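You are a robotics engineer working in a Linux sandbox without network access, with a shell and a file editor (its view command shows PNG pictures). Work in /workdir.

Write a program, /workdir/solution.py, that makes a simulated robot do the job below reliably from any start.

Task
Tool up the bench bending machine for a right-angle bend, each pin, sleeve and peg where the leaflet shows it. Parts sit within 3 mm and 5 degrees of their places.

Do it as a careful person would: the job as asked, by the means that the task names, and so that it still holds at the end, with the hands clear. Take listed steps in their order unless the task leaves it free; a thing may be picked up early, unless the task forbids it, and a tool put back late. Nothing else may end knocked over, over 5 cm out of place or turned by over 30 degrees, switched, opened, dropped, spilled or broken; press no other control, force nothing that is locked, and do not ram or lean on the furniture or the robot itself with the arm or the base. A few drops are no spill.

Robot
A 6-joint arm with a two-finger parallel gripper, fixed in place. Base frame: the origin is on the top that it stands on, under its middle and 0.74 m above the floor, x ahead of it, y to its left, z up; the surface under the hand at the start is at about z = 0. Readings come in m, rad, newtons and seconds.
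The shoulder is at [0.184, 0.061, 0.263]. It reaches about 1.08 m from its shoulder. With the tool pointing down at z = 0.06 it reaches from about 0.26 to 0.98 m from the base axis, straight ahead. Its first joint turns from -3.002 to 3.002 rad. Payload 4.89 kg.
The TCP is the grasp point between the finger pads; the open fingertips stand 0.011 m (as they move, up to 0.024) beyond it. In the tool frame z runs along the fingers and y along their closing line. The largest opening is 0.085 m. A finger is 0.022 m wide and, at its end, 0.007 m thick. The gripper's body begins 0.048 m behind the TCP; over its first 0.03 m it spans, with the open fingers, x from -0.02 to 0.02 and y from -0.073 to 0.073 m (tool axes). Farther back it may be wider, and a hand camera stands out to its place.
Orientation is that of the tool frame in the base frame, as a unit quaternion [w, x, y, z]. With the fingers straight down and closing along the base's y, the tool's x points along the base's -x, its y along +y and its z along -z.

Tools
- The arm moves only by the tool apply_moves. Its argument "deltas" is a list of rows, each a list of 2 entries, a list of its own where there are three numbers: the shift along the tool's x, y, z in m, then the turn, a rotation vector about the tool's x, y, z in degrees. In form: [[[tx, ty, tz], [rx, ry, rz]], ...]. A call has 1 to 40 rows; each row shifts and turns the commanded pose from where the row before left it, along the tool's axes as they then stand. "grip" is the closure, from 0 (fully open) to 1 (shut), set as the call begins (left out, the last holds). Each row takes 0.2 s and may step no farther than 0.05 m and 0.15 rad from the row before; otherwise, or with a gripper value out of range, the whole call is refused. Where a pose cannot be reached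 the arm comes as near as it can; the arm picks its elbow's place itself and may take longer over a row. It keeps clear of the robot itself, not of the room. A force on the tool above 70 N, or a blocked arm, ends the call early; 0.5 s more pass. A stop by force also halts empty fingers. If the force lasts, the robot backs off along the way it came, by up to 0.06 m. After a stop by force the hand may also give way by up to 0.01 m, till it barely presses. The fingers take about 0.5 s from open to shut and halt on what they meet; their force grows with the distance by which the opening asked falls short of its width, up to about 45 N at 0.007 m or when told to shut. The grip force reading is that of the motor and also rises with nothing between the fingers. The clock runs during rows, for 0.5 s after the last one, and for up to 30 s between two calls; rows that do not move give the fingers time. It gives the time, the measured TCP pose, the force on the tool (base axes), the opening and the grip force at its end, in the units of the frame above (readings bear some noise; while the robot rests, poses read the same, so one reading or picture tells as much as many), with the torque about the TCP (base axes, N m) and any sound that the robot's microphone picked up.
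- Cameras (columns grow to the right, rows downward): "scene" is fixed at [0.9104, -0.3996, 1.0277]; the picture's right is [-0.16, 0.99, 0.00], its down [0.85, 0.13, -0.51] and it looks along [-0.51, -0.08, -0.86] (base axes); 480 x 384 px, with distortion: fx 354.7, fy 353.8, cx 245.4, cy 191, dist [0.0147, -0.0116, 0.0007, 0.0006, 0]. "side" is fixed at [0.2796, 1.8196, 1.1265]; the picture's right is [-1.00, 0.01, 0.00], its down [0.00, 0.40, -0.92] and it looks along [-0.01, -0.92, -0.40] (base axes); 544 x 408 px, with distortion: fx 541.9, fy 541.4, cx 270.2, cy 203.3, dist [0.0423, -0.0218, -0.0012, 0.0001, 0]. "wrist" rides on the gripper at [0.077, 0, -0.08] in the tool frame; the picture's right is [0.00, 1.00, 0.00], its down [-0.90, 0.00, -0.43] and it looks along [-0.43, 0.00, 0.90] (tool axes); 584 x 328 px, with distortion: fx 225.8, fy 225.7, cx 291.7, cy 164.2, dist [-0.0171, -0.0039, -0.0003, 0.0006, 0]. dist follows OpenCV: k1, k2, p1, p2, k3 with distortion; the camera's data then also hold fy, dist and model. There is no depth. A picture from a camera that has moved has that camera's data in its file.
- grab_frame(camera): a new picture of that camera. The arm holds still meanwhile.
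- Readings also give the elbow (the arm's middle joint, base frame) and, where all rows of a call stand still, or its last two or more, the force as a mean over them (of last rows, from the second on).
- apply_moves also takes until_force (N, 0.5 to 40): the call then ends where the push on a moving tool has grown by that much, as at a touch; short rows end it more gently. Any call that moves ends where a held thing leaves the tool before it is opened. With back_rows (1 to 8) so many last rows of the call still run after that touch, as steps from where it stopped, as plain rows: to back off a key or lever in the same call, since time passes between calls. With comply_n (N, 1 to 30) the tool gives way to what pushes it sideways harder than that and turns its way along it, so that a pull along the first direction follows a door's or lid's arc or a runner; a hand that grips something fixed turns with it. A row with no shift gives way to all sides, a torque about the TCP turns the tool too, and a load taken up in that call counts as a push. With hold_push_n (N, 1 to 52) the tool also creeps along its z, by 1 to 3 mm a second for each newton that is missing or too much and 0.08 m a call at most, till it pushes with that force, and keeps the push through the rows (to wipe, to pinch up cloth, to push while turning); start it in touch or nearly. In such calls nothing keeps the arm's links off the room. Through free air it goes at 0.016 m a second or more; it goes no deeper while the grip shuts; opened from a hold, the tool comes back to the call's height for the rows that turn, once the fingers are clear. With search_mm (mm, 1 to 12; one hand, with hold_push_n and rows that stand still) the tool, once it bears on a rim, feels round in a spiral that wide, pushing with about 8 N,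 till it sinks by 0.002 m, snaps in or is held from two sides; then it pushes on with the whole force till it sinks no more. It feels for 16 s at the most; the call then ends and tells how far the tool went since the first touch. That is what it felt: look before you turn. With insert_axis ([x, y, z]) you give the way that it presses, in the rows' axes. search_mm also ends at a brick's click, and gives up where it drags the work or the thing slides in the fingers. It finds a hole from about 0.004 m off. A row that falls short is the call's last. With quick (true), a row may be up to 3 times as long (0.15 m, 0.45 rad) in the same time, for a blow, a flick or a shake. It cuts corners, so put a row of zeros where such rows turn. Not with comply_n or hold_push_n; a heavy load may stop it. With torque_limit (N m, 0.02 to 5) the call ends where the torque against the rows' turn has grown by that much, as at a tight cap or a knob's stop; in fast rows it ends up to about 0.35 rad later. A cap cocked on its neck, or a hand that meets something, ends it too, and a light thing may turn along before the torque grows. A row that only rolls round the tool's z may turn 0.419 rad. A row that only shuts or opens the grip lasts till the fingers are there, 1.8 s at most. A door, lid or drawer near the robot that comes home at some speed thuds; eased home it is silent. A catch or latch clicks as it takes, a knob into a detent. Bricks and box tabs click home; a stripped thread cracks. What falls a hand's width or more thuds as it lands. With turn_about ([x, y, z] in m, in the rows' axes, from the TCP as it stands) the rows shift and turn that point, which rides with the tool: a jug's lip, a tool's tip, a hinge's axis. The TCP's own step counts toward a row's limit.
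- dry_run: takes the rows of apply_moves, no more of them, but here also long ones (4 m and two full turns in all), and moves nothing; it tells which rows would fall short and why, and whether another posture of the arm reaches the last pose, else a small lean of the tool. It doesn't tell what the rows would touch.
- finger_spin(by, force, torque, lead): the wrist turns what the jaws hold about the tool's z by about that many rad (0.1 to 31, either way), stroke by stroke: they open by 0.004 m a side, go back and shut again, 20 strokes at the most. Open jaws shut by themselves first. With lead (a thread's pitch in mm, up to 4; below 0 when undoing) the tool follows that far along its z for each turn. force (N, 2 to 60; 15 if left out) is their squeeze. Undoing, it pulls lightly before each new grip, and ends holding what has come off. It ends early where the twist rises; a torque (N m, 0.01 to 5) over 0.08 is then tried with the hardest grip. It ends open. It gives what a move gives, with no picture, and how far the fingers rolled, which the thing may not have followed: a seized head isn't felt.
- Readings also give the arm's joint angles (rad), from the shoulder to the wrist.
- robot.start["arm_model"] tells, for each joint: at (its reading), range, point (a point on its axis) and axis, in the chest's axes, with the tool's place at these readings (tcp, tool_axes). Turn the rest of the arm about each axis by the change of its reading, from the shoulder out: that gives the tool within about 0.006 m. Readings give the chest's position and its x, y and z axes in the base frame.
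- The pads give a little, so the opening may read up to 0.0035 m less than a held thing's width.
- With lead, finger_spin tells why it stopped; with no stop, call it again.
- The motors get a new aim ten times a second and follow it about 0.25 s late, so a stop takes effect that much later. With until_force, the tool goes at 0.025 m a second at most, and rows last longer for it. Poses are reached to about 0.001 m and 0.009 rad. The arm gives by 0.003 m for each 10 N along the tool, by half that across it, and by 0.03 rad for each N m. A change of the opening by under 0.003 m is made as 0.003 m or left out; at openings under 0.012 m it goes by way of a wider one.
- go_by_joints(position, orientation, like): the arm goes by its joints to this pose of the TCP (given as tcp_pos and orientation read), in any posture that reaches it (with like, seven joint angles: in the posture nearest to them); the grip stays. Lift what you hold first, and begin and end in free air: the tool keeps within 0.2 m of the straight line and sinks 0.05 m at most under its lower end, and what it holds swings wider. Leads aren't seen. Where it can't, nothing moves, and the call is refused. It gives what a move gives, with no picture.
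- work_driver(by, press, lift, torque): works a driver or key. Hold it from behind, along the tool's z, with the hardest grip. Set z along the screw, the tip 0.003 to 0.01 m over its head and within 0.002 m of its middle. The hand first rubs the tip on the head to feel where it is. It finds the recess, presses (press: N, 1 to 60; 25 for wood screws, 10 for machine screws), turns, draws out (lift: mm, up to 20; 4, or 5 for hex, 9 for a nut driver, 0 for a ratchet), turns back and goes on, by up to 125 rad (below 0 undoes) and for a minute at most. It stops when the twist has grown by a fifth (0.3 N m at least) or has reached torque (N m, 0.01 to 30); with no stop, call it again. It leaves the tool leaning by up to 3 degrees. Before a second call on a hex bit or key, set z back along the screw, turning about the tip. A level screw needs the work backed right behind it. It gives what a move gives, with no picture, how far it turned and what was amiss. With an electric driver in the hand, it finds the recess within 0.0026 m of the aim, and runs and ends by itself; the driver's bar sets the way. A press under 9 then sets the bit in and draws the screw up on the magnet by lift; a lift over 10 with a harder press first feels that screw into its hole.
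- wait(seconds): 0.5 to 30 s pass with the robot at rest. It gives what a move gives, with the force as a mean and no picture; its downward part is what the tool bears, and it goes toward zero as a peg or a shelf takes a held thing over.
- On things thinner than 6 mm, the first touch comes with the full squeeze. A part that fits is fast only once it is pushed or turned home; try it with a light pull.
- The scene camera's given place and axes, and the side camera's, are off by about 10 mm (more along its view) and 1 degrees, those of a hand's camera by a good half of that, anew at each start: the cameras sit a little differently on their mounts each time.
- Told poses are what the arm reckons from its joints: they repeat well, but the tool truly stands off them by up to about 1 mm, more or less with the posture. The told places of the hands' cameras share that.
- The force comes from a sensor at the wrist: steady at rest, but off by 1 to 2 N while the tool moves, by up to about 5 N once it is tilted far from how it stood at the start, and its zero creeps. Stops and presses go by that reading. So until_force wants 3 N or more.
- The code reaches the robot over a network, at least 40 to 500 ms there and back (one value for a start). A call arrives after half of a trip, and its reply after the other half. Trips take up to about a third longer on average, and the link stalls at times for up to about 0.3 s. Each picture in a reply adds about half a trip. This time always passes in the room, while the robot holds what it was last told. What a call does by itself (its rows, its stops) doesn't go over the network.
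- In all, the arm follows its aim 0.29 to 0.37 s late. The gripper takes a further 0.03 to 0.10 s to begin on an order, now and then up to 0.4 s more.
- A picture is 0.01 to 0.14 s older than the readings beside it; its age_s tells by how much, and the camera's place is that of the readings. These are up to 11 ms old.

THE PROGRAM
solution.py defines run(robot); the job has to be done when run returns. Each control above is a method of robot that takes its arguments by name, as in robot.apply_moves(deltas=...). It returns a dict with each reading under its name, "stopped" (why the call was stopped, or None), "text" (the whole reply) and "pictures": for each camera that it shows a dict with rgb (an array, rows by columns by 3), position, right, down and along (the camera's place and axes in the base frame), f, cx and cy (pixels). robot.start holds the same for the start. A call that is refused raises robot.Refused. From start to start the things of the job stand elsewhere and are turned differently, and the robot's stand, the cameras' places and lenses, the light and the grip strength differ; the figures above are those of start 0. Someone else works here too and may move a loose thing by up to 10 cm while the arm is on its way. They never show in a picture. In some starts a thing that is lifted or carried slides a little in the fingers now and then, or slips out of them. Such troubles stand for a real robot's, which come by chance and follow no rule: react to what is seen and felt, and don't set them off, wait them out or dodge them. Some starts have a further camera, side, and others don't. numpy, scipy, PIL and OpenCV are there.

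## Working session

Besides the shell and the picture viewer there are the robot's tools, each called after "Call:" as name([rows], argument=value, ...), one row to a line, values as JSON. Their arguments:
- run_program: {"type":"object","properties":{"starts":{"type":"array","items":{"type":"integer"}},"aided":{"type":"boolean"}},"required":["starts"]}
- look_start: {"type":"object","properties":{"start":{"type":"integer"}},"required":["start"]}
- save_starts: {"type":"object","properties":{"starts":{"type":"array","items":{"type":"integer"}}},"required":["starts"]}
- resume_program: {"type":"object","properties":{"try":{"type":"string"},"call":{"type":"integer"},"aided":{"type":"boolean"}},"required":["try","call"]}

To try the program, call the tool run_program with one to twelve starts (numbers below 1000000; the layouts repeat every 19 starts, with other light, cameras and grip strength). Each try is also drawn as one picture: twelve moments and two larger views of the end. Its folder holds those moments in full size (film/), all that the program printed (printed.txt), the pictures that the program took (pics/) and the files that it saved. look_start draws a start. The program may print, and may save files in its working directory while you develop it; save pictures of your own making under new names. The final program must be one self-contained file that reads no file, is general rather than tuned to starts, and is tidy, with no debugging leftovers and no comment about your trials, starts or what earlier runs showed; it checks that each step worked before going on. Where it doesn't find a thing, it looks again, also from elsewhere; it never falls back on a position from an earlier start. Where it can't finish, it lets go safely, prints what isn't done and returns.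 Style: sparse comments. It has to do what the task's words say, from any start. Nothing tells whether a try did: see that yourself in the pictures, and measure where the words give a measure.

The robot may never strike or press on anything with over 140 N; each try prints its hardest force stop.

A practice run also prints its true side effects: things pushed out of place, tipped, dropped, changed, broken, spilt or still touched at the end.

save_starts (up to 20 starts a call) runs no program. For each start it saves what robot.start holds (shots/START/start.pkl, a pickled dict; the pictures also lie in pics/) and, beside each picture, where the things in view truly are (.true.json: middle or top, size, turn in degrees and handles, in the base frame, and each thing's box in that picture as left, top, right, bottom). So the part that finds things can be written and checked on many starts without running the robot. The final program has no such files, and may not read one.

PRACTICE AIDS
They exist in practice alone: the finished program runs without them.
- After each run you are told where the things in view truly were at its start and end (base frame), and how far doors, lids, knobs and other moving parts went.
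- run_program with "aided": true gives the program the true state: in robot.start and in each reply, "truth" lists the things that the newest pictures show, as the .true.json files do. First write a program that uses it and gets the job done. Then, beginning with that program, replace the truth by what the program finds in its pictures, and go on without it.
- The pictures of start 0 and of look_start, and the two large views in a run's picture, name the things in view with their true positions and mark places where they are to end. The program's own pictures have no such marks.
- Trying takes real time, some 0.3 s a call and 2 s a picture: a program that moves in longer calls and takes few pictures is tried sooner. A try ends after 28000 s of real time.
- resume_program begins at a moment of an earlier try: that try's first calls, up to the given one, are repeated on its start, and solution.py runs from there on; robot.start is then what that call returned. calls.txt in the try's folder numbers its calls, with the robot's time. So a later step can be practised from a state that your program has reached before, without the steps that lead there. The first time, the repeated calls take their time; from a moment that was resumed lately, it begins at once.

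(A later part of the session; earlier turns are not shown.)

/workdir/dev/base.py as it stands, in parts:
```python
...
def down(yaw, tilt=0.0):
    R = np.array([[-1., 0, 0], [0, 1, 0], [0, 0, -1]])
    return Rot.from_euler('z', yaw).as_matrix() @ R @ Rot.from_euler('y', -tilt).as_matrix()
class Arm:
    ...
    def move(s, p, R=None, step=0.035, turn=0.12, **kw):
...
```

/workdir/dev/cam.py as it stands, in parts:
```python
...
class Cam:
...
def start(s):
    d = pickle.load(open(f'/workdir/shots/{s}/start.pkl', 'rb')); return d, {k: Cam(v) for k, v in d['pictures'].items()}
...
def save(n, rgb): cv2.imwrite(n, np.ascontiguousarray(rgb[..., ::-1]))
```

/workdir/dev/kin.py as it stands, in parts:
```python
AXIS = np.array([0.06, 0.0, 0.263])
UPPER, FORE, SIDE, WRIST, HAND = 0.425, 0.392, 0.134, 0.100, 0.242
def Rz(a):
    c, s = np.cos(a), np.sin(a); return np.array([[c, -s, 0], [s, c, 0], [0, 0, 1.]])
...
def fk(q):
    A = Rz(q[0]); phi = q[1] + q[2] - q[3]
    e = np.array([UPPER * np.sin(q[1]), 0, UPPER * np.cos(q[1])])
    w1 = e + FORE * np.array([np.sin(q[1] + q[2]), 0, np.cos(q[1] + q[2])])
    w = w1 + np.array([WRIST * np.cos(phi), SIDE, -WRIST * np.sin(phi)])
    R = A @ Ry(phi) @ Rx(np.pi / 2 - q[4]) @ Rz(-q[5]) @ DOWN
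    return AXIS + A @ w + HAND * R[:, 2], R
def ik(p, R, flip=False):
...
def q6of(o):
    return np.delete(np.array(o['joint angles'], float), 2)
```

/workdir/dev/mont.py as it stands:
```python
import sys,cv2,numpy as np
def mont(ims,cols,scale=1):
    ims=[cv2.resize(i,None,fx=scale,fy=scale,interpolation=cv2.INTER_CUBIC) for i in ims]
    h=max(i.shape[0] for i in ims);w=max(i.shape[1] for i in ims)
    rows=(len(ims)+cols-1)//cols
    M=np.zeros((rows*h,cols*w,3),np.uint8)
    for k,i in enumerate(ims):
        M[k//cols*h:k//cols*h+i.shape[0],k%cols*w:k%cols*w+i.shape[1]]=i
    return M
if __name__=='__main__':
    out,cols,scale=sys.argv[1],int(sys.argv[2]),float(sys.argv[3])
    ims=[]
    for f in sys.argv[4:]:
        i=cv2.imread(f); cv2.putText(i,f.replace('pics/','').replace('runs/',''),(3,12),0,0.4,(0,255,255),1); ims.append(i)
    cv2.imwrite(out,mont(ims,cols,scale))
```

Call:
run_program(starts=[3], aided=true)

```text
start 3: the program ran to its end; ended at 121 s after 73 calls; force stops 2, the hardest at 103 N; side effects: none; picture: runs/008_start3/film.png
truly, at the start (base frame, m): hardened pin middle [0.541, -0.649, 0.039], turned -84.0 degrees; large former middle [0.284, -0.38, 0.015], turned 37.0 degrees; hardened pin middle [0.452, -0.516, 0.039], turned 7.0 degrees; bright roller middle [-0.021, -0.369, 0.015], turned -135.0 degrees; hardened pin middle [0.31, -0.726, 0.039], turned -103.0 degrees; stop sleeve middle [-0.078, -0.327, 0.019], turned -48.0 degrees; angle peg middle [0.391, -0.724, 0.03], turned 134.0 degrees
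truly, at the end (base frame, m): hardened pin middle [0.541, -0.649, 0.039], turned -84.0 degrees; large former middle [0.283, -0.38, 0.015], turned 40.0 degrees; hardened pin middle [0.176, -0.543, 0.081], turned 6.0 degrees; bright roller middle [-0.021, -0.369, 0.015], turned -135.0 degrees; hardened pin middle [0.31, -0.726, 0.039], turned -103.0 degrees; stop sleeve middle [-0.078, -0.327, 0.019], turned -48.0 degrees; angle peg middle [0.391, -0.724, 0.03], turned 134.0 degrees; pin holder middle [0.429, -0.723, 0.014], turned 134.0 degrees
0.2, 0.5] [-1.602, 0.316, 0.0, 1.953, 2.299, 1.58, -0.595]
move [ 0.178  -0.5419  0.1444] err [-2.3 -1.1 15.8] [-1.52  0.57 -0.45] [-0.1, -0.2, 1.0] [-1.6, 0.342, 0.0, 1.967, 2.337, 1.58, -0.593]
  fine [-0.64 -0.51  0.2 ]
move [ 0.1786 -0.5414  0.1442] err [-1.9 -0.5 16.2] [-1.67  0.52 -0.35] [-0.6, -0.2, 0.6] [-1.599, 0.34, 0.0, 1.97, 2.339, 1.58, -0.592]
  fine [0.36 0.59 0.4 ]
rel [0, 0, -0.07] {'until_force': 6} time_s: 98.9 | tcp_pos: [0.1758, -0.544, 0.0905] | contact_force: [-0.8, -0.4, 1.7] | wrist_torque: [0.1, -0.11, 0.02] | opening: 0.0653 | grasp_force: 0.1 | stops so far: 2, the hardest at 103 N
rel [0, 0, 0] {'hold_push_n': 10, 'search_mm': 5} time_s: 116.5 | tcp_pos: [0.1779, -0.5429, 0.09] | contact_force: [-0.5, 2.0, 8.9] | mean force: [-0.96, 2.28, 8.09] | wrist_torque: [0.33, -0.29, 0.1] | opening: 0.0659 | grasp_force: 2.9 | the tool went since the first touch: [0.0017, 0.0011, -0.0004] | stops so far: 2, the hardest at 103 N
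rel [0, 0, 0] {'grip': 0.0} time_s: 118.6 | tcp_pos: [0.1778, -0.543, 0.0902] | contact_force: [-0.4, -0.5, 0.0] | mean force: [-0.39, -0.27, 0.21] | wrist_torque: [0.08, -0.06, 0.0] | opening: 0.0851 | grasp_force: 0.1 | stops so far: 2, the hardest at 103 N
move [ 0.1779 -0.5429  0.19  ] err [-0.1 -0.3 -2.1] [-0.28  0.68 -0.45] [-0.3, -0.1, -0.4] [-1.597, 0.305, 0.0, 1.922, 2.232, 1.581, -0.59]
[{'name': 'hardened pin', 'centre': [0.541, -0.649, 0.039], 'size': [0.02, 0.02, 0.078], 'yaw': -84.0, 'tilt': 0, 'foot_top_z': [0.0, 0.078]}, {'name': 'large former', 'centre': [0.283, -0.38, 0.015], 'size': [0.058, 0.058, 0.03], 'yaw': 40.0, 'tilt': 0, 'foot_top_z': [0.0, 0.03]}, {'name': 'hardened pin', 'centre': [0.176, -0.543, 0.081], 'size': [0.02, 0.02, 0.078], 'yaw': 6.0, 'tilt': 0, 'foot_top_z': [0.042, 0.12]}, {'name': 'bright roller', 'centre': [-0.021, -0.369, 0.015], 'size': [0.038, 0.038, 0.03], 'yaw': -135.0, 'tilt': 0, 'foot_top_z': [0.0, 0.03]}, {'name': 'hardened pin', 'centre': [0.31, -0.726, 0.039], 'size': [0.02, 0.02, 0.078], 'yaw': -103.0, 'tilt': 0, 'foot_top_z': [0.0, 0.078]}, {'name': 'stop sleeve', 'centre': [-0.078, -0.327, 0.019], 'size': [0.038, 0.038, 0.038], 'yaw': -48.0, 'tilt': 0, 'foot_top_z': [0.0, 0.038]}, {'name': 'angle peg', 'centre': [0.391, -0.724, 0.03], 'size': [0.022, 0.022, 0.048], 'yaw': 134.0, 'tilt': 0, 'foot_top_z': [0.006, 0.055]}, {'name': 'pin holder', 'centre': [0.429, -0.723, 0.014], 'size': [0.104, 0.108, 0.028], 'yaw': 134.0, 'tilt': 0, 'foot_top_z': [0.0, 0.028]}]
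```

```bash
cd /workdir; cut -c1-420 runs/008_start3/printed.txt | grep -v "^\[" | sed 's/\[-1\.[0-9]*, .*\]$//' | head -90
```

```text
move [ 0.452 -0.516  0.22 ] err [ 0.4 -0.5  0.1] [ 0.15 -0.21  0.07] [-0.1, 0.4, 0.0] 
move [ 0.452 -0.516  0.126] err [ 0.6 -0.2  0.7] [-0.05 -0.1   0.07] [0.3, -0.1, 0.6] 
move [ 0.452 -0.516  0.066] err [ 0.9 -0.5  0.7] [-0.05 -0.1   0.07] [0.0, -0.1, 0.3] 
move [ 0.4511 -0.5155  0.0653] err [ 0.4 -0.2  0.4] [-0.11 -0.2   0.07] [0.0, -0.3, 0.3] 
  fine [-0.5  0.3 -0.3]
move [ 0.4516 -0.5158  0.0656] err [-0.1  0.1  0.1] [-0.05 -0.1   0.07] [0.0, -0.4, 0.3] 
  fine [-0.5  0.3 -0.3]
rel [0, 0, 0] {'grip': 1.0} time_s: 10.8 | tcp_pos: [0.4517, -0.5164, 0.066] | contact_force: [-0.5, 0.4, 0.9] | mean force: [-0.26, -0.03, 0.75] | wrist_torque: [0.05, 0.05, 0.0] | opening: 0.0195 | grasp_force: 43.9
move [ 0.452 -0.516  0.2  ] err [ 0.7 -0.1  0.4] [-0.05 -0.1   0.07] [0.0, -0.3, -2.5] 
time_s: 14.2 | tcp_pos: [0.4528, -0.5163, 0.2003] | contact_force: [0.0, -0.1, -2.5] | mean force: [0.09, -0.37, -2.31] | wrist_torque: [0.01, -0.01, 0.0] | opening: 0.0195 | grasp_force: 44.1
move [ 0.1763 -0.5435  0.2   ] err [ 0.7 -0.6  0.5] [-0.11 -0.2   0.07] [0.4, -0.3, -1.8] 
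move [ 0.1788 -0.5435  0.143 ] err [ 0.7 -1.6  0.7] [-0.11 -0.2   0.07] [-0.3, 0.0, -1.7] 
move [ 0.1782 -0.5419  0.1423] err [ 0.1 -1.   0.1] [-0.05 -0.1   0.07] [0.3, -0.3, -1.5] 
  fine [-0.54  0.59 -0.6 ]
move [ 0.1787 -0.5425  0.1429] err [ 0.8 -1.3 -0.1] [-0.05 -0.1   0.07] [0.2, -0.3, -2.0] 
  fine [ 0.66 -0.31 -0.2 ]
rel [0, 0, -0.04] {'until_force': 6} time_s: 22.6 | tcp_pos: [0.1788, -0.5442, 0.1343] | contact_force: [-1.4, -0.6, -1.4] | wrist_torque: [0.0, 0.08, 0.0] | opening: 0.0195 | grasp_force: 44.3 | stopped in row 5: the force on the tool changed by as much as was asked; the commanded pose now lies on the row's line, as far along as the tool got
move [ 0.1788 -0.5435  0.147 ] err [0.9 0.3 0.3] [ 0.34 -0.58  0.07] [0.1, -0.4, -1.8] 
move [ 0.178  -0.5435  0.143 ] err [ 1.1 -0.   0.3] [ 0.29 -0.42  0.07] [0.1, 0.0, -1.5] 
move [ 0.177  -0.5435  0.1427] err [ 1.   0.1 -0.3] [ 0.29 -0.42  0.07] [0.0, -0.2, -1.4] 
  fine [-0.04  0.09 -0.6 ]
move [ 0.177  -0.5436  0.1433] err [-0.1 -0.  -0.4] [ 0.34 -0.58  0.07] [0.1, -0.1, -1.7] 
  fine [-1.14 -0.11 -0.1 ]
rel [0, 0, -0.04] {'until_force': 6} time_s: 29.8 | tcp_pos: [0.1772, -0.5436, 0.126] | contact_force: [-0.3, -1.4, -2.2] | wrist_torque: [0.02, 0.04, 0.0] | opening: 0.0195 | grasp_force: 43.8 | stopped in row 7: the force on the tool changed by as much as was asked; the commanded pose now lies on the row's line, as far along as the tool got
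move [ 0.178  -0.5435  0.147 ] err [0.2 0.7 0.7] [ 0.3  -0.16  0.07] [-0.3, -0.2, -1.9] 
move [ 0.1773 -0.5435  0.143 ] err [1.1 0.6 0.4] [ 0.3  -0.16  0.07] [-0.1, 0.0, -1.4] 
move [ 0.1763 -0.5441  0.1426] err [0.9 1.1 0.3] [ 0.3  -0.16  0.07] [0.3, -0.3, -1.6] 
  fine [-0.14  0.49 -0.1 ]
move [ 0.1764 -0.5446  0.1427] err [0.1 0.4 0.5] [ 0.3  -0.16  0.07] [0.5, -0.3, -1.7] 
  fine [-0.84 -0.71  0.2 ]
rel [0, 0, -0.04] {'until_force': 6} time_s: 38.1 | tcp_pos: [0.1769, -0.5444, 0.1079] | contact_force: [0.0, 0.0, -1.7] | wrist_torque: [0.0, -0.01, 0.01] | opening: 0.0195 | grasp_force: 43.9 | stopped in row 10: the force on the tool changed by as much as was asked; the commanded pose now lies on the row's line, as far along as the tool got
move [ 0.1773 -0.5435  0.147 ] err [ 0.4  1.  -0.3] [ 0.36 -0.06  0.07] [-0.2, -0.2, -2.0] 
move [ 0.1793 -0.5425  0.142 ] err [0.5 0.2 0.1] [ 0.3  -0.16  0.07] [0.1, 0.0, -1.8] 
move [ 0.1789 -0.5427  0.1419] err [0.8 0.4 0.2] [ 0.3  -0.16  0.07] [-0.3, -0.1, -1.7] 
  fine [0.36 0.19 0.1 ]
move [ 0.1785 -0.5429  0.1418] err [ 0.1  0.5 -0.2] [ 0.3  -0.16  0.07] [-0.1, 0.0, -1.9] 
  fine [-0.74  0.09 -0.4 ]
rel [0, 0, -0.04] {'until_force': 6} time_s: 44.7 | tcp_pos: [0.1783, -0.5426, 0.1358] | contact_force: [-0.8, -2.2, -1.2] | wrist_torque: [-0.03, 0.09, 0.0] | opening: 0.0195 | grasp_force: 43.8 | stopped in row 4: the force on the tool changed by as much as was asked; the commanded pose now lies on the row's line, as far along as the tool got
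rel [0, 0, 0] {'hold_push_n': 10, 'search_mm': 5} time_s: 49.2 | tcp_pos: [0.1763, -0.5444, 0.1077] | contact_force: [-0.1, -0.5, 0.7] | mean force: [-1.27, -1.16, 2.34] | wrist_torque: [0.09, -0.03, -0.01] | opening: 0.0195 | grasp_force: 44.4 | the tool went since the first touch: [-0.0017, -0.001, -0.0263] | stopped in row 5: it sank and bears again, or is held from two sides; the commanded pose is now the measure
rel [0, 0, -0.04] {'until_force': 8} time_s: 50.5 | tcp_pos: [0.1763, -0.5444, 0.1077] | contact_force: [-0.1, -0.8, -1.6] | wrist_torque: [0.05, 0.0, 0.01] | opening: 0.0195 | grasp_force: 43.6 | stopped in row 3: the force on the tool changed by as much as was asked; the commanded pose now lies on the row's line, as far along as the tool got
rel [0, 0, 0] {'grip': 0.55} time_s: 51.8 | tcp_pos: [0.1763, -0.5444, 0.1079] | contact_force: [-0.2, -0.2, 0.3] | mean force: [-0.18, -0.4, -0.07] | wrist_torque: [0.03, -0.03, 0.0] | opening: 0.0381 | grasp_force: 0.0
move [ 0.1763 -0.5444  0.1877] err [-0.2  0.4  0.5] [ 0.1  -0.05  0.07] [-0.3, -0.2, 0.0] 
move [ 0.1763 -0.5444  0.2277] err [0.  0.1 0.5] [ 0.1  -0.05  0.07] [-0.5, -0.5, -0.1] 
move [ 0.284 -0.38   0.22 ] err [ 0.1  0.8 -0.2] [-0.26  0.01  0.07] [-0.3, -0.5, 0.5] 
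move [ 0.284 -0.38   0.12 ] err [0.3 0.5 0.4] [0.   0.   0.07] [-0.1, -0.2, 0.7] 
time_s: 61.0
tcp_pos: [0.2843, -0.3798, 0.0421]
orientation: [0.0, 0.48, 0.877, -0.001]
contact_force: [-0.2, -0.1, 0.7]
wrist_torque: [0.02, -0.01, -0.01]
opening: 0.0848
grasp_force: 0.4
joint angles: 
elbow: [0.1069, -0.172, 0.649]
joints allow a turn about the tool's z of: [3.316, -2.618]
chest position: [-0.0, -0.0, 0.2628]
chest axes: [[1.0, 0.0, 0.0], [0.0, 1.0, 0.0], [0.0, 0.0, 1.0]]
stops so far: 1, the hardest at 95 N
stopped in row 5: the force on the tool passed its limit at 95 N (the readings are from after the stop); the commanded pose is now the measured one
move [ 0.284 -0.38   0.028] err [-0.3 -1.4 10.6] [-2.54  2.04 -0.35] [0.9, 6.6, 27.7] 
  fine [-0.3 -1.4 10.6]
move [ 0.2843 -0.3786  0.0174] err [-0.8 -3.9 19. ] [-4.03  3.38 -0.66] 
  fine [-0.5 -2.5  8.4]
rel [0, 0, 0] {'grip': 1.0} time_s: 64.8 | tcp_pos: [0.2847, -0.3789, 0.028] | contact_force: [2.4, 4.0, -3.3] | mean force: [-2.9, 7.21, 48.15] | wrist_torque: [0.12, -0.17, -0.09] | opening: 0.0643 | grasp_force: 0.2 | stops so far: 2, the hardest at 103 N | stopped in row 1: the force on the tool passed its limit at 103 N (the readings are from after the stop); the commanded pose is now the measured one
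move [ 0.284 -0.38   0.2  ] err [-0.3  0.6 10. ] [-1.77  0.58 -0.45] [-0.2, -0.2, 0.1] 
time_s: 68.4 | tcp_pos: [0.2836, -0.3798, 0.2099] | contact_force: [-0.2, -0.2, -0.3] | mean force: [-0.23, -0.3, -0.2] | wrist_torque: [0.03, -0.05, -0.02] | opening: 0.0653 | grasp_force: 0.2 | stops so far: 2, the hardest at 103 N
move [ 0.1763 -0.5435  0.2   ] err [-2.   1.1 15.6] [-1.52  0.57 -0.45] [0.1, -0.2, 0.5] 
move [ 0.1763 -0.5405  0.16  ] err [-2.1 -0.2 16.1] [-1.67  0.52 -0.45] [0.1, -0.1, 0.6] 
move [ 0.1785 -0.5403  0.1439] err [-2.  -1.  15.6] [-1.52  0.57 -0.45] [-0.2, -0.2, 0.5] 
  fine [ 0.16 -0.81 -0.5 ]
move [ 0.1783 -0.5395  0.1444] err [-1.7 -0.7 16.1] [-1.67  0.52 -0.45] [-0.2, -0.1, 0.2] 
  fine [0.26 0.29 0.5 ]
rel [0, 0, -0.07] {'until_force': 6} time_s: 78.6 | tcp_pos: [0.1747, -0.542, 0.0906] | contact_force: [-0.3, -0.1, 0.7] | wrist_torque: [0.02, -0.06, 0.01] | opening: 0.0653 | grasp_force: 0.3 | stops so far: 2, the hardest at 103 N
move [ 0.1783 -0.5395  0.162 ] err [-1.6 -0.3 15.6] [-1.67  0.52 -0.45] [0.0, -0.3, -0.3] 
move [ 0.1763 -0.5415  0.16  ] err [-2.5 -0.9 15.5] [-1.67  0.52 -0.45] [0.2, -0.2, 0.2] 
move [ 0.1789 -0.5406  0.1445] err [-2.1 -0.6 15.2] [-1.52  0.57 -0.45] [-0.2, -0.3, 0.7] 
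  fine [ 0.46  0.29 -0.3 ]
move [ 0.1784 -0.5409  0.1448] err [-2.6 -0.4 16.3] [-1.57  0.47 -0.45] [-0.3, -0.4, 0.3] 
  fine [-0.54  0.19  1.1 ]
rel [0, 0, -0.07] {'until_force': 6} time_s: 88.8 | tcp_pos: [0.1753, -0.5433, 0.0907] | contact_force: [-0.8, -0.2, 1.7] | wrist_torque: [0.08, -0.05, 0.04] | opening: 0.0653 | grasp_force: 0.1 | stops so far: 2, the hardest at 103 N
move [ 0.1784 -0.5409  0.162 ] err [-2.  -0.6 15.5] [-1.67  0.52 -0.45] [-0.1, -0.6, -0.3] 
move [ 0.1763 -0.5425  0.16  ] err [-1.6 -0.6 15.6] [-1.67  0.52 -0.45] [-0.3, -0.2, 0.5] 
move [ 0.178  -0.5419  0.1444] err [-2.3 -1.1 15.8] [-1.52  0.57 -0.45] [-0.1, -0.2, 1.0] 
  fine [-0.64 -0.51  0.2 ]
move [ 0.1786 -0.5414  0.1442] err [-1.9 -0.5 16.2] [-1.67  0.52 -0.35] [-0.6, -0.2, 0.6] 
  fine [0.36 0.59 0.4 ]
rel [0, 0, -0.07] {'until_force': 6} time_s: 98.9 | tcp_pos: [0.1758, -0.544, 0.0905] | contact_force: [-0.8, -0.4, 1.7] | wrist_torque: [0.1, -0.11, 0.02] | opening: 0.0653 | grasp_force: 0.1 | stops so far: 2, the hardest at 103 N
rel [0, 0, 0] {'hold_push_n': 10, 'search_mm': 5} time_s: 116.5 | tcp_pos: [0.1779, -0.5429, 0.09] | contact_force: [-0.5, 2.0, 8.9] | mean force: [-0.96, 2.28, 8.09] | wrist_torque: [0.33, -0.29, 0.1] | opening: 0.0659 | grasp_force: 2.9 | the tool went since the first touch: [0.0017, 0.0011, -0.0004] | stops so far: 2, the hardest at 103 N
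rel [0, 0, 0] {'grip': 0.0} time_s: 118.6 | tcp_pos: [0.1778, -0.543, 0.0902] | contact_force: [-0.4, -0.5, 0.0] | mean force: [-0.39, -0.27, 0.21] | wrist_torque: [0.08, -0.06, 0.0] | opening: 0.0851 | grasp_force: 0.1 | stops so far: 2, the hardest at 103 N
move [ 0.1779 -0.5429  0.19  ] err [-0.1 -0.3 -2.1] [-0.28  0.68 -0.45] [-0.3, -0.1, -0.4] 
```

```bash
cd /workdir; python3 - <<'E'
import sys; sys.path.insert(0,'dev')
from cam import *
from mont import mont
D='runs/008_start3/'
L=lambda n,c='wrist':Cam(pickle.load(open(D+n+'.pkl','rb'))['pictures'][c])
save('tmp/a.png',mont([L(n).rgb for n in 'pin_pre pin_at pin_held pin_over25 pin_in former_pre former_at former_held former_on'.split()],3))
E
```

```text
(no output)
```

View /workdir/tmp/a.png

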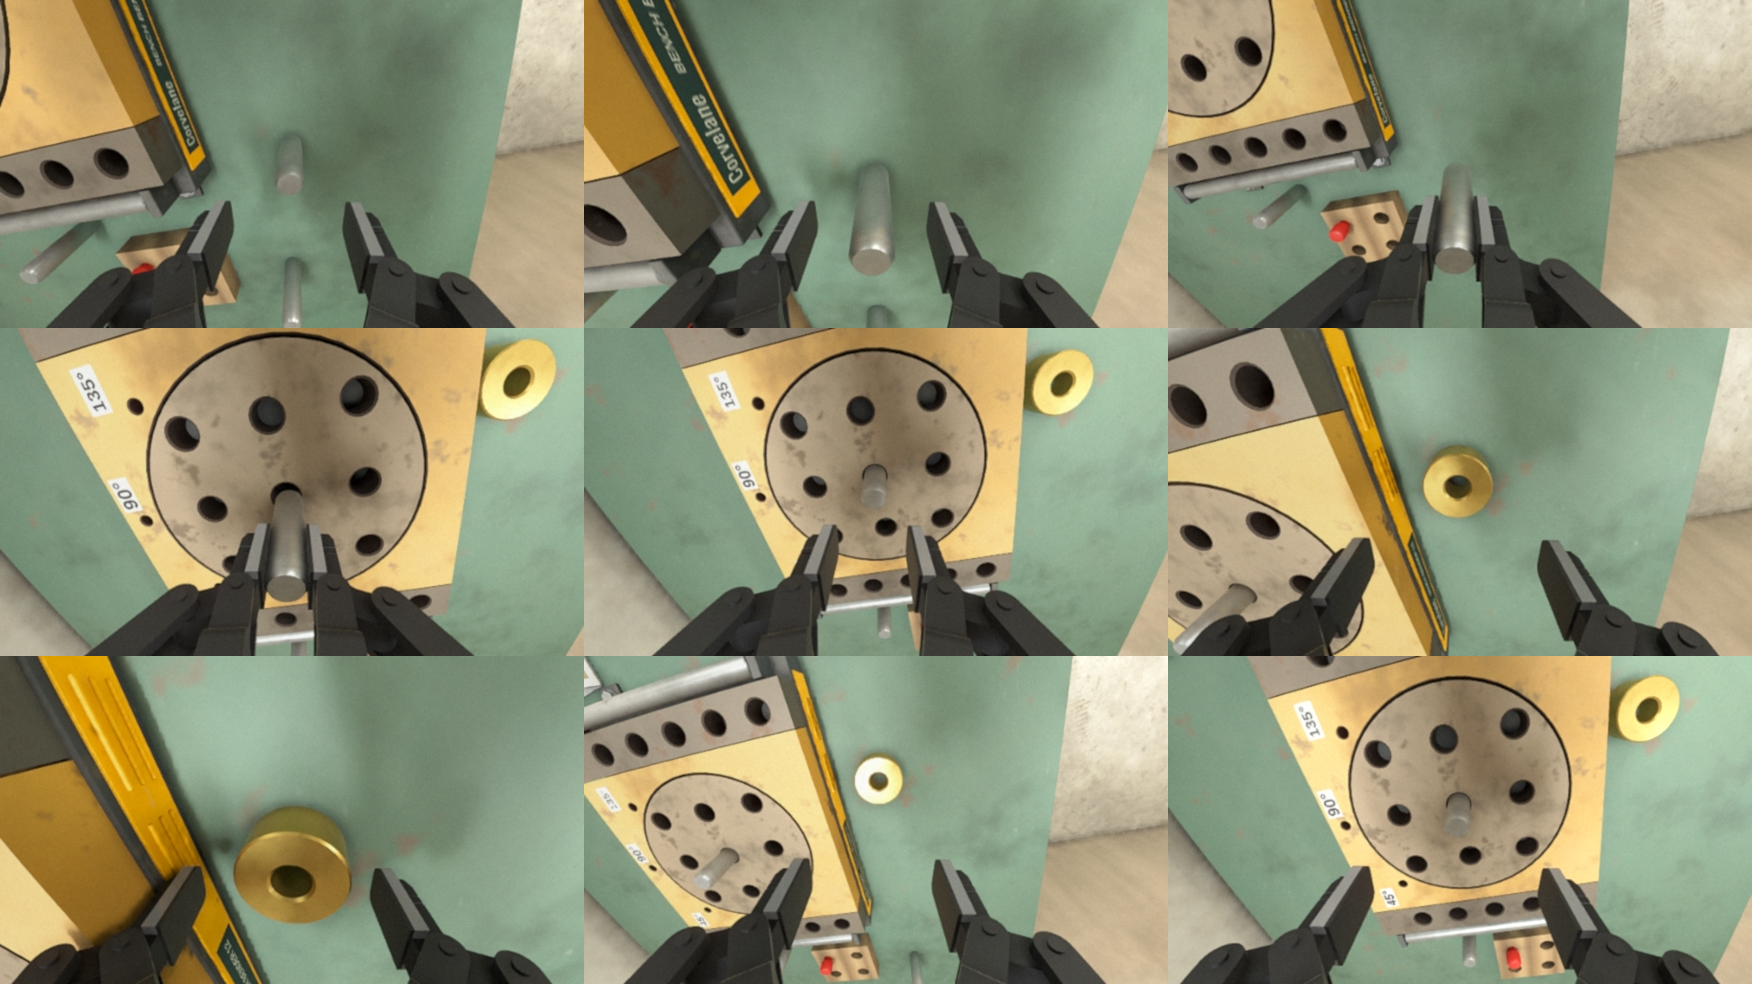

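```bash
cd /workdir; cat > dev/col.py <<'E'
def reach_of(w):
    return 0.0105 + 0.0571 * (np.sqrt(1 - ((w / 2 - 0.005) / 0.0571) ** 2) - 0.754)
def hand_balls(w):
    e, h = reach_of(w), w / 2
    side = [(x, h + .004, e - .004, .004) for x in (-.007, 0, .007)] + [(x, h + .005, e - .012, .005) for x in (-.006, .006)]
    for y, z, r in [(h + .007, e - .022, .007), (h + .008, e - .033, .008), (h + .017, e - .052, .014),
                    (h / 2 + .038, e / 2 - .068, .015), (.057, -.085, .016), (h / 2 + .008, -.058, .014)]:
        side += [(-.005, y, z, r), (.005, y, z, r)]
    side += [(0, .02, -.075, .026), (-.042, .008, -.092, .018), (-.042, .008, -.113, .018)]
    mid = [(0, 0, z, .041) for z in np.arange(-.11, -.27, -.03)] + [(.085, 0, -.1, .028), (.055, 0, -.115, .016)]
    return np.array(side + [(x, -y, z, r) for x, y, z, r in side] + mid)
def chain(a, b, n, r):
    return np.c_[np.linspace(a, b, n), np.full(n, r)]
def arm_balls(q):
    phi = q[1] + q[2] - q[3]; v = np.array([0, 1., 0])
    e = UPPER * np.array([np.sin(q[1]), 0, np.cos(q[1])])
    w = e + FORE * np.array([np.sin(q[1] + q[2]), 0, np.cos(q[1] + q[2])])
    d = np.array([np.cos(phi), 0, -np.sin(phi)])
    B = np.vstack([chain(v * .138, e * .94 + v * .138, 10, .05), chain(e + v * .027, e + v * .147, 4, .055),
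                   chain(e + v * .007, w + v * .007, 20, .038), chain(w - v * .013, w + v * .127, 6, .04),
                   chain(w + v * SIDE - d * .01, w + v * SIDE + d * .11, 5, .04)])
    B[:, :3] = B[:, :3] @ Rz(q[0]).T + AXIS
    return B
def balls(q, w):
    p, R = fk(q); H = hand_balls(w); H[:, :3] = H[:, :3] @ R.T + p
    return np.vstack([arm_balls(q), H])
def box(P, c, h):
    d = np.abs(P - c) - h
    return np.linalg.norm(np.maximum(d, 0), axis=-1) + np.minimum(d.max(-1), 0)
def seg(P, a, b):
    t = np.clip((P - a) @ (b - a) / ((b - a) @ (b - a)), 0, 1)
    return np.linalg.norm(P - a - t[..., None] * (b - a), axis=-1)
def selfd(q, w, m=(-0.09, -0.16, 0.04), pl=(-0.12, 0.14, -0.2, 0.12, 0.1)):
    B = balls(q, w); P, r = B[:, :3], B[:, 3]
    mast = np.hypot(P[:, 0] - m[0], P[:, 1] - m[1]) - m[2] - r
    plate = box(P, np.array([(pl[0] + pl[1]) / 2, (pl[2] + pl[3]) / 2, pl[4] / 2]), np.array([(pl[1] - pl[0]) / 2, (pl[3] - pl[2]) / 2, pl[4] / 2])) - r
    base = seg(P, AXIS - [0, 0, .16], AXIS + [0, 0, .02]) - .06 - r; base[:14] = 1
    v = Rz(q[0])[:, 1]
    sh = seg(P, AXIS + v * .038, AXIS + v * .158) - .06 - r; sh[:24] = 1
    up = seg(P, P[0], P[9]) - .05 - r; up[:34] = 1
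    fo = seg(P, P[14], P[33]) - .038 - r; fo[:45] = 1
    return np.array([mast, plate, base, sh, up, fo])
E
cat > dev/x5.py <<'E'
import re
def rows_to(p0, R0, poses):
    out = []
    for p, R in poses:
        out.append([(R0.T @ (p - p0)).tolist(), np.degrees(Rot.from_matrix(R0.T @ R).as_rotvec()).tolist()]); p0, R0 = p, R
    return out
def run(robot):
    a = Arm(robot)
    a.move([0.35, -0.35, 0.35], down(-1.0))
    rng = np.random.default_rng(int(abs(robot.start['tcp_pos'][0]) * 1e4)); data = []
    for w, n in ((0.085, 260), (0.04, 80)):
        a.move(a.cp, a.cR, grip=1 - w / 0.085)
        q0 = q6of(a.o); k = 0
        while k < n:
            ang = rng.uniform(-2.4, 0.8) if rng.random() < 0.5 else rng.uniform(-2.4, -1.2); r = rng.uniform(0.13, 0.45)
            p = np.array([0.06 + r * np.cos(ang), r * np.sin(ang), rng.uniform(0.02, 0.25) if rng.random() < .5 else 0.025])
            R = down(rng.uniform(-np.pi, np.pi), rng.uniform(-0.3, 1.1))
            q = ik(p, R)
            if q is None or q[2] > 2.85 or abs(q[5]) > 3 or not 0.2 < q[4] < 2.9 or q[3] > 4.7 or q[3] < -1.1: continue
            if selfd(q, w).min() > -0.02: continue
            q1 = q + rng.normal(size=6) * [0.3, 0.15, 0.15, 0.15, 0.15, 0.1] + [0.2, 0, -0.15, 0, 0, 0]
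            if q1[2] > 2.85 or not 0.2 < q1[4] < 2.9 or fk(q1)[0][2] < 0.01 or np.abs(balls(q1, w) - balls(q, w)).max() > 0.17: continue
            pre = [q0 + (q1 - q0) * t for t in np.linspace(0, 1, 7)[1:]]
            if min(selfd(x, w).min() for x in pre) < 0.025: continue
            Q = pre + [q1 + (q - q1) * t for t in np.linspace(0, 1, 35)[1:]]
            t = robot.dry_run(deltas=rows_to(a.cp, a.cR, [fk(x) for x in Q]))['text']
            m = re.search(r'row (\d+)', t)
            data.append((w, np.array(Q), int(m.group(1)) - 1 if m else None, t)); k += 1
    pickle.dump(data, open('probe.pkl', 'wb'))
E
cat dev/base.py dev/kin.py dev/col.py dev/x5.py > solution.py
```

```text
(no output)
```

Call:
run_program(starts=[3])

```text
start 3: the program ran to its end; ended at 126 s after 343 calls; force stops 0; side effects: none; picture: runs/009_start3/film.png
truly, at the start (base frame, m): hardened pin middle [0.541, -0.649, 0.039], turned -84.0 degrees; large former middle [0.284, -0.38, 0.015], turned 37.0 degrees; hardened pin middle [0.452, -0.516, 0.039], turned 7.0 degrees; bright roller middle [-0.021, -0.369, 0.015], turned -135.0 degrees; hardened pin middle [0.31, -0.726, 0.039], turned -103.0 degrees; stop sleeve middle [-0.078, -0.327, 0.019], turned -48.0 degrees; angle peg middle [0.391, -0.724, 0.03], turned 134.0 degrees
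truly, at the end (base frame, m): hardened pin middle [0.541, -0.649, 0.039], turned -84.0 degrees; large former middle [0.284, -0.38, 0.015], turned 37.0 degrees; hardened pin middle [0.452, -0.516, 0.039], turned 7.0 degrees; bright roller middle [-0.021, -0.369, 0.015], turned -135.0 degrees; hardened pin middle [0.31, -0.726, 0.039], turned -103.0 degrees; stop sleeve middle [-0.078, -0.327, 0.019], turned -48.0 degrees; angle peg middle [0.391, -0.724, 0.03], turned 134.0 degrees
move [ 0.35 -0.35  0.35] err [-0.3 -0.6  0.5] [ 0.1  -0.05  0.07] [0.4, 0.0, -0.1] [-1.18, -0.108, 0.0, 1.918, 1.81, 1.571, -0.18]
move [ 0.35 -0.35  0.35] err [-0.1 -0.2  0.4] [0.05 0.1  0.07] [0.3, 0.1, -0.2] [-1.176, -0.108, 0.0, 1.918, 1.81, 1.573, -0.178]
move [ 0.35 -0.35  0.35] err [-0.1 -0.2  0.4] [0.05 0.1  0.07] [-0.2, 0.0, 0.3] [-1.176, -0.108, 0.0, 1.918, 1.81, 1.573, -0.178]
```

```bash
cd /workdir; cat > dev/fit.py <<'E'
for f in ('base','kin','col'): exec(open(f'dev/{f}.py').read())
import re
from collections import Counter
data=pickle.load(open('runs/009_start3/probe.pkl','rb'))
print(Counter(re.sub(r'[\d.]+','',t[t.find('('):].split(';')[0]) for w,Q,k,t in data))
print('none',sum(k is None for w,Q,k,t in data),'early',sum(k is not None and k<6 for w,Q,k,t in data))
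D=[d for d in data if d[2] is not None and d[2]>=6]
from scipy.optimize import least_squares
def res(x):
    return np.array([selfd((Q[k]+Q[k-1])/2,w,x[:3],x[3:]).min() for w,Q,k,t in D])
x0=np.array([-0.09,-0.16,0.04,-0.12,0.14,-0.2,0.12,0.1])
r=least_squares(res,x0,loss='cauchy',f_scale=0.003,diff_step=None,x_scale=0.01); x=r.x; print(x.round(4))
G={}
for w,Q,k,t in D:
    s=selfd((Q[k]+Q[k-1])/2,w,x[:3],x[3:]); i,j=np.unravel_index(s.argmin(),s.shape)
    part=['upper','elbow','fore','w1','w2'][np.searchsorted([10,14,34,40,45],j,'right')] if j<45 else 'h%d'%((j-45)%20 if j<85 else j-45)
    G.setdefault((['mast','plate','base','sh','up','fo'][i],part),[]).append(round(s.min()*1000))
for k in sorted(G): print(k,sorted(G[k]) if len(G[k])<14 else (len(G[k]),np.percentile(G[k],[0,10,50,90,100])))
print('free but predicted hit', sorted(round(1000*selfd(Q[-1],w,x[:3],x[3:]).min()) for w,Q,k,t in data if k is None))
print('early',[round(1000*selfd(Q[k],w,x[:3],x[3:]).min()) for w,Q,k,t in data if k is not None and k<6])
print(hand_balls(0.085)[:20].round(3).tolist())
E
python3 dev/fit.py
```

```text
Counter({"(row : the arm would meet the robot's body": 339, 'h': 1})
none 1 early 2
[-0.0629 -0.203   0.0121 -0.12    0.1467 -0.2139  0.4627  0.1029]
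('mast', 'elbow') [-12, -6, 3]
('mast', 'fore') (80, array([-16. ,  -8.2,   2. ,   8. ,  12. ]))
('mast', 'h0') [-1]
('mast', 'h3') [-10, -3]
('mast', 'h46') [-13, 2]
('mast', 'h5') [-11, -3]
('mast', 'h6') [-2]
('mast', 'h9') [-21]
('mast', 'w1') (122, array([-15.,  -9.,  -1.,   6.,  23.]))
('plate', 'h0') (37, array([-34. , -29.4,  -7. ,   2.4,   8. ]))
('plate', 'h1') [-2]
('plate', 'h10') [-6, -1, 3]
('plate', 'h11') [-1, 0, 1, 1, 2, 2, 2, 3, 3]
('plate', 'h12') [-1, 2, 11]
('plate', 'h13') [-3, 0, 1]
('plate', 'h14') [0]
('plate', 'h2') [-1, 0, 0, 1, 2]
('plate', 'h3') [-28]
('plate', 'h5') [-34, -5, -1]
('plate', 'h6') [-28]
('plate', 'h7') [-39, -34, -1]
('plate', 'h8') [-1]
('plate', 'h9') (18, array([-29. , -13.5,   1. ,   3. ,   4. ]))
('plate', 'w1') [16, 17, 17, 19, 26]
('plate', 'w2') [-36]
('sh', 'h0') [19, 25]
('sh', 'h10') [11, 30]
('sh', 'h13') [22]
('sh', 'h2') [23, 24]
('sh', 'h46') (15, array([-2. ,  1.8,  6. , 10.2, 16. ]))
('sh', 'h6') [12]
('sh', 'h9') [15, 16, 17, 24, 27]
free but predicted hit [-31]
early [13, 23]
[[-0.007, 0.046, 0.007, 0.004], [0.0, 0.046, 0.007, 0.004], [0.007, 0.046, 0.007, 0.004], [-0.006, 0.048, -0.001, 0.005], [0.006, 0.048, -0.001, 0.005], [-0.005, 0.05, -0.011, 0.007], [0.005, 0.05, -0.011, 0.007], [-0.005, 0.05, -0.022, 0.008], [0.005, 0.05, -0.022, 0.008], [-0.005, 0.06, -0.041, 0.014], [0.005, 0.06, -0.041, 0.014], [-0.005, 0.059, -0.063, 0.015], [0.005, 0.059, -0.063, 0.015], [-0.005, 0.057, -0.085, 0.016], [0.005, 0.057, -0.085, 0.016], [-0.005, 0.029, -0.058, 0.014], [0.005, 0.029, -0.058, 0.014], [0.0, 0.02, -0.075, 0.026], [-0.042, 0.008, -0.092, 0.018], [-0.042, 0.008, -0.113, 0.018]]
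```

```bash
cd /workdir; cat > dev/fit2.py <<'E'
for f in ('base','kin','col'): exec(open(f'dev/{f}.py').read())
import re
data=pickle.load(open('runs/009_start3/probe.pkl','rb'))
D=[]
for w,Q,k,t in data:
    if k is None or k<7: continue
    m=re.search(r'short by ([\d.]+) m and ([\d.]+) rad',t); s=float(m.group(1)); ang=float(m.group(2))
    (pa,Ra),(pb,Rb)=fk(Q[k-1]),fk(Q[k]); st=np.linalg.norm(pa-pb); sa=Rot.from_matrix(Ra.T@Rb).magnitude()
    n=min(s/st,4) if st>0.0015 else min(ang/sa,4)
    q=Q[k]-(Q[k]-Q[k-1])*(n-0.5 if n>0.5 else n)
    D.append((w,q,balls(q,w),s,ang,st))
print(np.percentile([d[3] for d in D],[0,10,50,90,100]),np.percentile([d[5] for d in D],[0,10,50,90,100]))
from scipy.optimize import least_squares
def cyl(P,x,y,r,z0,z1):
    a=np.hypot(P[:,0]-x,P[:,1]-y)-r; b=np.maximum(z0-P[:,2],P[:,2]-z1)
    return np.hypot(np.maximum(a,0),np.maximum(b,0))+np.minimum(np.maximum(a,b),0)
def sd(q,B,x):
    P,r=B[:,:3],B[:,3].copy()
    r[10:14]+=x[11]; r[34:40]+=x[12]; r[14:34]+=x[13]*np.linspace(1,0,20)
    mast=np.hypot(P[:,0]-x[0],P[:,1]-x[1])-x[2]-r
    pl=x[3:9]
    plate=box(P,np.array([pl[0]+pl[1],pl[2]+pl[3],pl[4]+pl[5]])/2,np.array([pl[1]-pl[0],pl[3]-pl[2],pl[5]-pl[4]])/2)-r
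    ped=cyl(P,0,0,x[9],0,0.07)-r
    base=seg(P,AXIS-[0,0,.16],AXIS+[0,0,.02])-.06-x[10]-r; base[:14]=1
    v=Rz(q[0])[:,1]
    sh=seg(P,AXIS+v*.038,AXIS+v*.158)-.06-x[10]-r; sh[:24]=1
    up=seg(P,P[0],P[9])-.05-x[10]-r; up[:34]=1
    fo=seg(P,P[14],P[33])-.038-x[10]-r; fo[:45]=1
    return np.array([mast,plate,ped,base,sh,up,fo])
x0=np.array([-0.09,-0.17,0.035,-0.12,0.14,-0.2,0.12,0.06,0.1,0.12,0.01,0,0,0])
f=lambda x:np.r_[[sd(d[1],d[2],x).min() for d in D],(x-x0)*0.05]
r=least_squares(f,x0,loss='cauchy',f_scale=0.003,x_scale=0.01); x=r.x; print(x.round(4))
G={}
for w,q,B,*_ in D:
    s=sd(q,B,x); i,j=np.unravel_index(s.argmin(),s.shape)
    part=['upper','elbow','fore','w1','w2'][np.searchsorted([10,14,34,40,45],j,'right')] if j<45 else 'h%d'%((j-45)%20 if j<85 else j-45)
    G.setdefault((['mast','plate','ped','base','sh','up','fo'][i],part),[]).append((round(s.min()*1000),B[j,:3].round(2),j,q[0]))
for k in sorted(G):
    v=[g[0] for g in G[k]]; print(k,sorted(v) if len(v)<14 else (len(v),np.percentile(v,[0,10,50,90,100])))
for k in (('mast','fore'),('mast','w1')):
    print(k,[(g[0],float(g[1][2]),int(g[2]),round(float(g[3]),2)) for g in sorted(G[k],key=lambda g:g[1][2])][::4])
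E
python3 dev/fit2.py
```

```text
[0.003 0.003 0.005 0.007 0.009] [0.00121218 0.00265026 0.00417659 0.00566354 0.00711265]
[-0.1486 -0.1742  0.0827 -0.12    0.1504 -0.2152  0.1091  0.0726  0.1028
  0.12    0.0108 -0.0036  0.0151  0.0292]
('base', 'w1') [16]
('mast', 'fore') (39, array([-59. , -21.6,  -1. ,   7. ,   8. ]))
('mast', 'h0') [-18, -14, 1, 6]
('mast', 'h46') [-5]
('mast', 'h9') [-7]
('mast', 'w1') (170, array([-38.,  -7.,  -1.,   4.,  10.]))
('plate', 'h0') [-1, 0, 1, 2]
('plate', 'h1') [-2]
('plate', 'h10') [-1]
('plate', 'h11') (21, array([-3., -2., -1.,  2.,  4.]))
('plate', 'h12') [-2, 0, 10]
('plate', 'h13') [-5, -4, -3, -1, 0]
('plate', 'h14') [0]
('plate', 'h15') [0, 1, 3, 3, 4, 4]
('plate', 'h17') [-6, -4, -2, -2, 4, 5]
('plate', 'h18') [-4]
('plate', 'h2') [-1, -1, 0, 1, 2]
('plate', 'h3') [2]
('plate', 'h5') [2]
('plate', 'h7') [0, 1, 3]
('plate', 'h9') (26, array([-4., -3.,  0.,  3.,  8.]))
('plate', 'w1') [-5, 0, 1, 2, 11]
('sh', 'h0') [7]
('sh', 'h10') [2, 19]
('sh', 'h13') [13]
('sh', 'h2') [14, 15]
('sh', 'h46') (15, array([-12. ,  -7.6,  -2. ,   0.6,   6. ]))
('sh', 'h6') [2]
('sh', 'h9') [5, 5, 6, 15, 16]
('mast', 'fore') [(-3, 0.51, 27, -1.99), (7, 0.55, 20, -1.91), (8, 0.56, 19, -1.91), (7, 0.57, 19, -1.9), (6, 0.59, 17, -1.9), (-19, 0.61, 14, -1.97), (-2, 0.61, 16, -1.92), (0, 0.62, 15, -1.91), (-16, 0.62, 14, -1.96), (-1, 0.63, 14, -1.91)]
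('mast', 'w1') [(-15, 0.06, 34, -1.97), (-3, 0.18, 34, -1.87), (-5, 0.2, 34, -1.88), (-5, 0.25, 34, -1.88), (0, 0.25, 34, -1.86), (3, 0.26, 34, -1.86), (1, 0.27, 34, -1.85), (3, 0.27, 34, -1.9), (4, 0.27, 34, -1.9), (-1, 0.28, 34, -1.86), (-5, 0.28, 34, -1.9), (-1, 0.28, 34, -1.86), (-6, 0.29, 34, -1.93), (-1, 0.29, 34, -1.86), (-2, 0.29, 34, -1.88), (-6, 0.29, 34, -1.93), (-2, 0.3, 34, -1.94), (1, 0.31, 34, -1.87), (-2, 0.31, 34, -1.95), (0, 0.32, 34, -1.86), (-5, 0.33, 34, -1.92), (0, 0.33, 34, -1.86), (0, 0.35, 34, -1.88), (1, 0.36, 34, -1.87), (2, 0.37, 34, -1.87), (2, 0.38, 34, -1.85), (5, 0.39, 34, -1.85), (-2, 0.4, 34, -1.96), (3, 0.4, 34, -1.86), (4, 0.41, 34, -1.86), (-1, 0.42, 34, -1.96), (4, 0.43, 34, -1.9), (6, 0.44, 34, -1.88), (6, 0.45, 34, -1.89), (5, 0.45, 34, -1.85), (4, 0.46, 34, -1.94), (3, 0.46, 34, -1.86), (4, 0.47, 34, -1.85), (-1, 0.48, 34, -1.86), (3, 0.48, 34, -1.85), (6, 0.49, 34, -1.86), (2, 0.51, 34, -1.86), (-6, 0.53, 34, -1.88)]
```

```bash
cd /workdir; cat >> dev/fit2.py <<'E'
im=np.full((600,1200,3),255,np.uint8)
for w,q,B,*_ in D:
    s=sd(q,B,x); i,j=np.unravel_index(s.argmin(),s.shape)
    if i==0 or 34<=j<40:
        ue=UPPER*np.sin(q[1]); uw=ue+FORE*np.sin(q[1]+q[2]); zw=B[34,2]
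        col=(0,0,255) if j>=40 else (0,160,0) if zw<0.2 else (255,0,0) if zw<0.4 else (0,0,0)
        cv2.circle(im,(int(uw*1000),int((-1.7-q[0])*1200)),3,col,-1)
        cv2.circle(im,(int(800+ue*1000),int((-1.7-q[0])*1200)),3,col,-1)
for k in range(6):
    cv2.line(im,(0,k*120),(1200,k*120),(200,200,200)); cv2.putText(im,'%.1f'%(-1.7-k*.1),(0,k*120+12),0,.5,0)
for k in range(12): cv2.line(im,(k*100,0),(k*100,600),(200,200,200))
cv2.imwrite('tmp/a.png',im)
E
python3 dev/fit2.py >/dev/null
```

```text
(no output)
```

View /workdir/tmp/a.png

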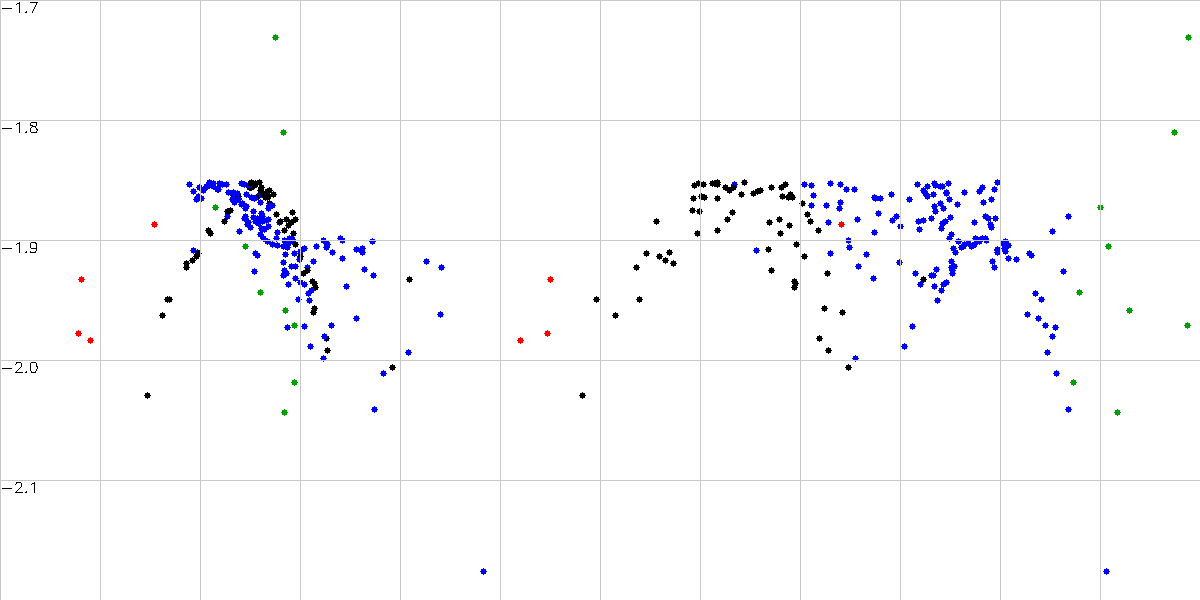

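```bash
cd /workdir; cat > dev/x6.py <<'E'
import re
def rows_to(p0, R0, poses):
    out = []
    for p, R in poses:
        out.append([(R0.T @ (p - p0)).tolist(), np.degrees(Rot.from_matrix(R0.T @ R).as_rotvec()).tolist()]); p0, R0 = p, R
    return out
def run(robot):
    a = Arm(robot)
    a.move([0.25, -0.45, 0.35], down(-1.3))
    q0 = q6of(a.o); data = []
    for q2 in np.arange(-0.3, 1.45, 0.1):
        for s in np.arange(1.3, 3.5, 0.2):
            q3 = s - q2
            if not 0.4 < q3 < 2.75: continue
            q = np.array([-1.7, q2, q3, s + 0.5, 2.1, 0.0])
            if selfd(q, 0.085)[1:].min() < 0.01: continue
            lo, hi = -1.7, -2.72
            for it in range(2):
                js = np.linspace(lo, hi, 35 if it == 0 else 13)[1:]
                Q = [q0 + (q - q0) * t for t in np.linspace(0, 1, 7)[1:]]
                if it: Q += [np.r_[j, q[1:]] for j in np.linspace(-1.7, lo, 21)[1:]]
                n0 = len(Q)
                Q += [np.r_[j, q[1:]] for j in js]
                t = robot.dry_run(deltas=rows_to(a.cp, a.cR, [fk(x) for x in Q]))['text']
                m = re.search(r'row (\d+)', t)
                if not m or int(m.group(1)) <= n0: 
                    print('odd', q2, s, it, t[-150:]); break
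                j = js[int(m.group(1)) - 1 - n0]; lo, hi = j + 0.045, j - 0.015
                if it: data.append((np.r_[j, q[1:]], t))
    pickle.dump(data, open('probe.pkl', 'wb'))
E
cat dev/base.py dev/kin.py dev/col.py dev/x6.py > solution.py
```

```text
(no output)
```

Call:
run_program(starts=[3], aided=true)

```text
start 3: the program ran to its end; ended at 94 s after 323 calls; force stops 0; side effects: none; picture: runs/010_start3/film.png
truly, at the start (base frame, m): hardened pin middle [0.541, -0.649, 0.039], turned -84.0 degrees; large former middle [0.284, -0.38, 0.015], turned 37.0 degrees; hardened pin middle [0.452, -0.516, 0.039], turned 7.0 degrees; bright roller middle [-0.021, -0.369, 0.015], turned -135.0 degrees; hardened pin middle [0.31, -0.726, 0.039], turned -103.0 degrees; stop sleeve middle [-0.078, -0.327, 0.019], turned -48.0 degrees; angle peg middle [0.391, -0.724, 0.03], turned 134.0 degrees
truly, at the end (base frame, m): hardened pin middle [0.541, -0.649, 0.039], turned -84.0 degrees; large former middle [0.284, -0.38, 0.015], turned 37.0 degrees; hardened pin middle [0.452, -0.516, 0.039], turned 7.0 degrees; bright roller middle [-0.021, -0.369, 0.015], turned -135.0 degrees; hardened pin middle [0.31, -0.726, 0.039], turned -103.0 degrees; stop sleeve middle [-0.078, -0.327, 0.019], turned -48.0 degrees; angle peg middle [0.391, -0.724, 0.03], turned 134.0 degrees
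move [ 0.25 -0.45  0.35] err [-0.4 -0.6 -0.2] [0.14 0.18 0.08] [0.0, 0.4, 0.0] [-1.449, -0.021, 0.0, 1.838, 1.813, 1.573, -0.15]
```

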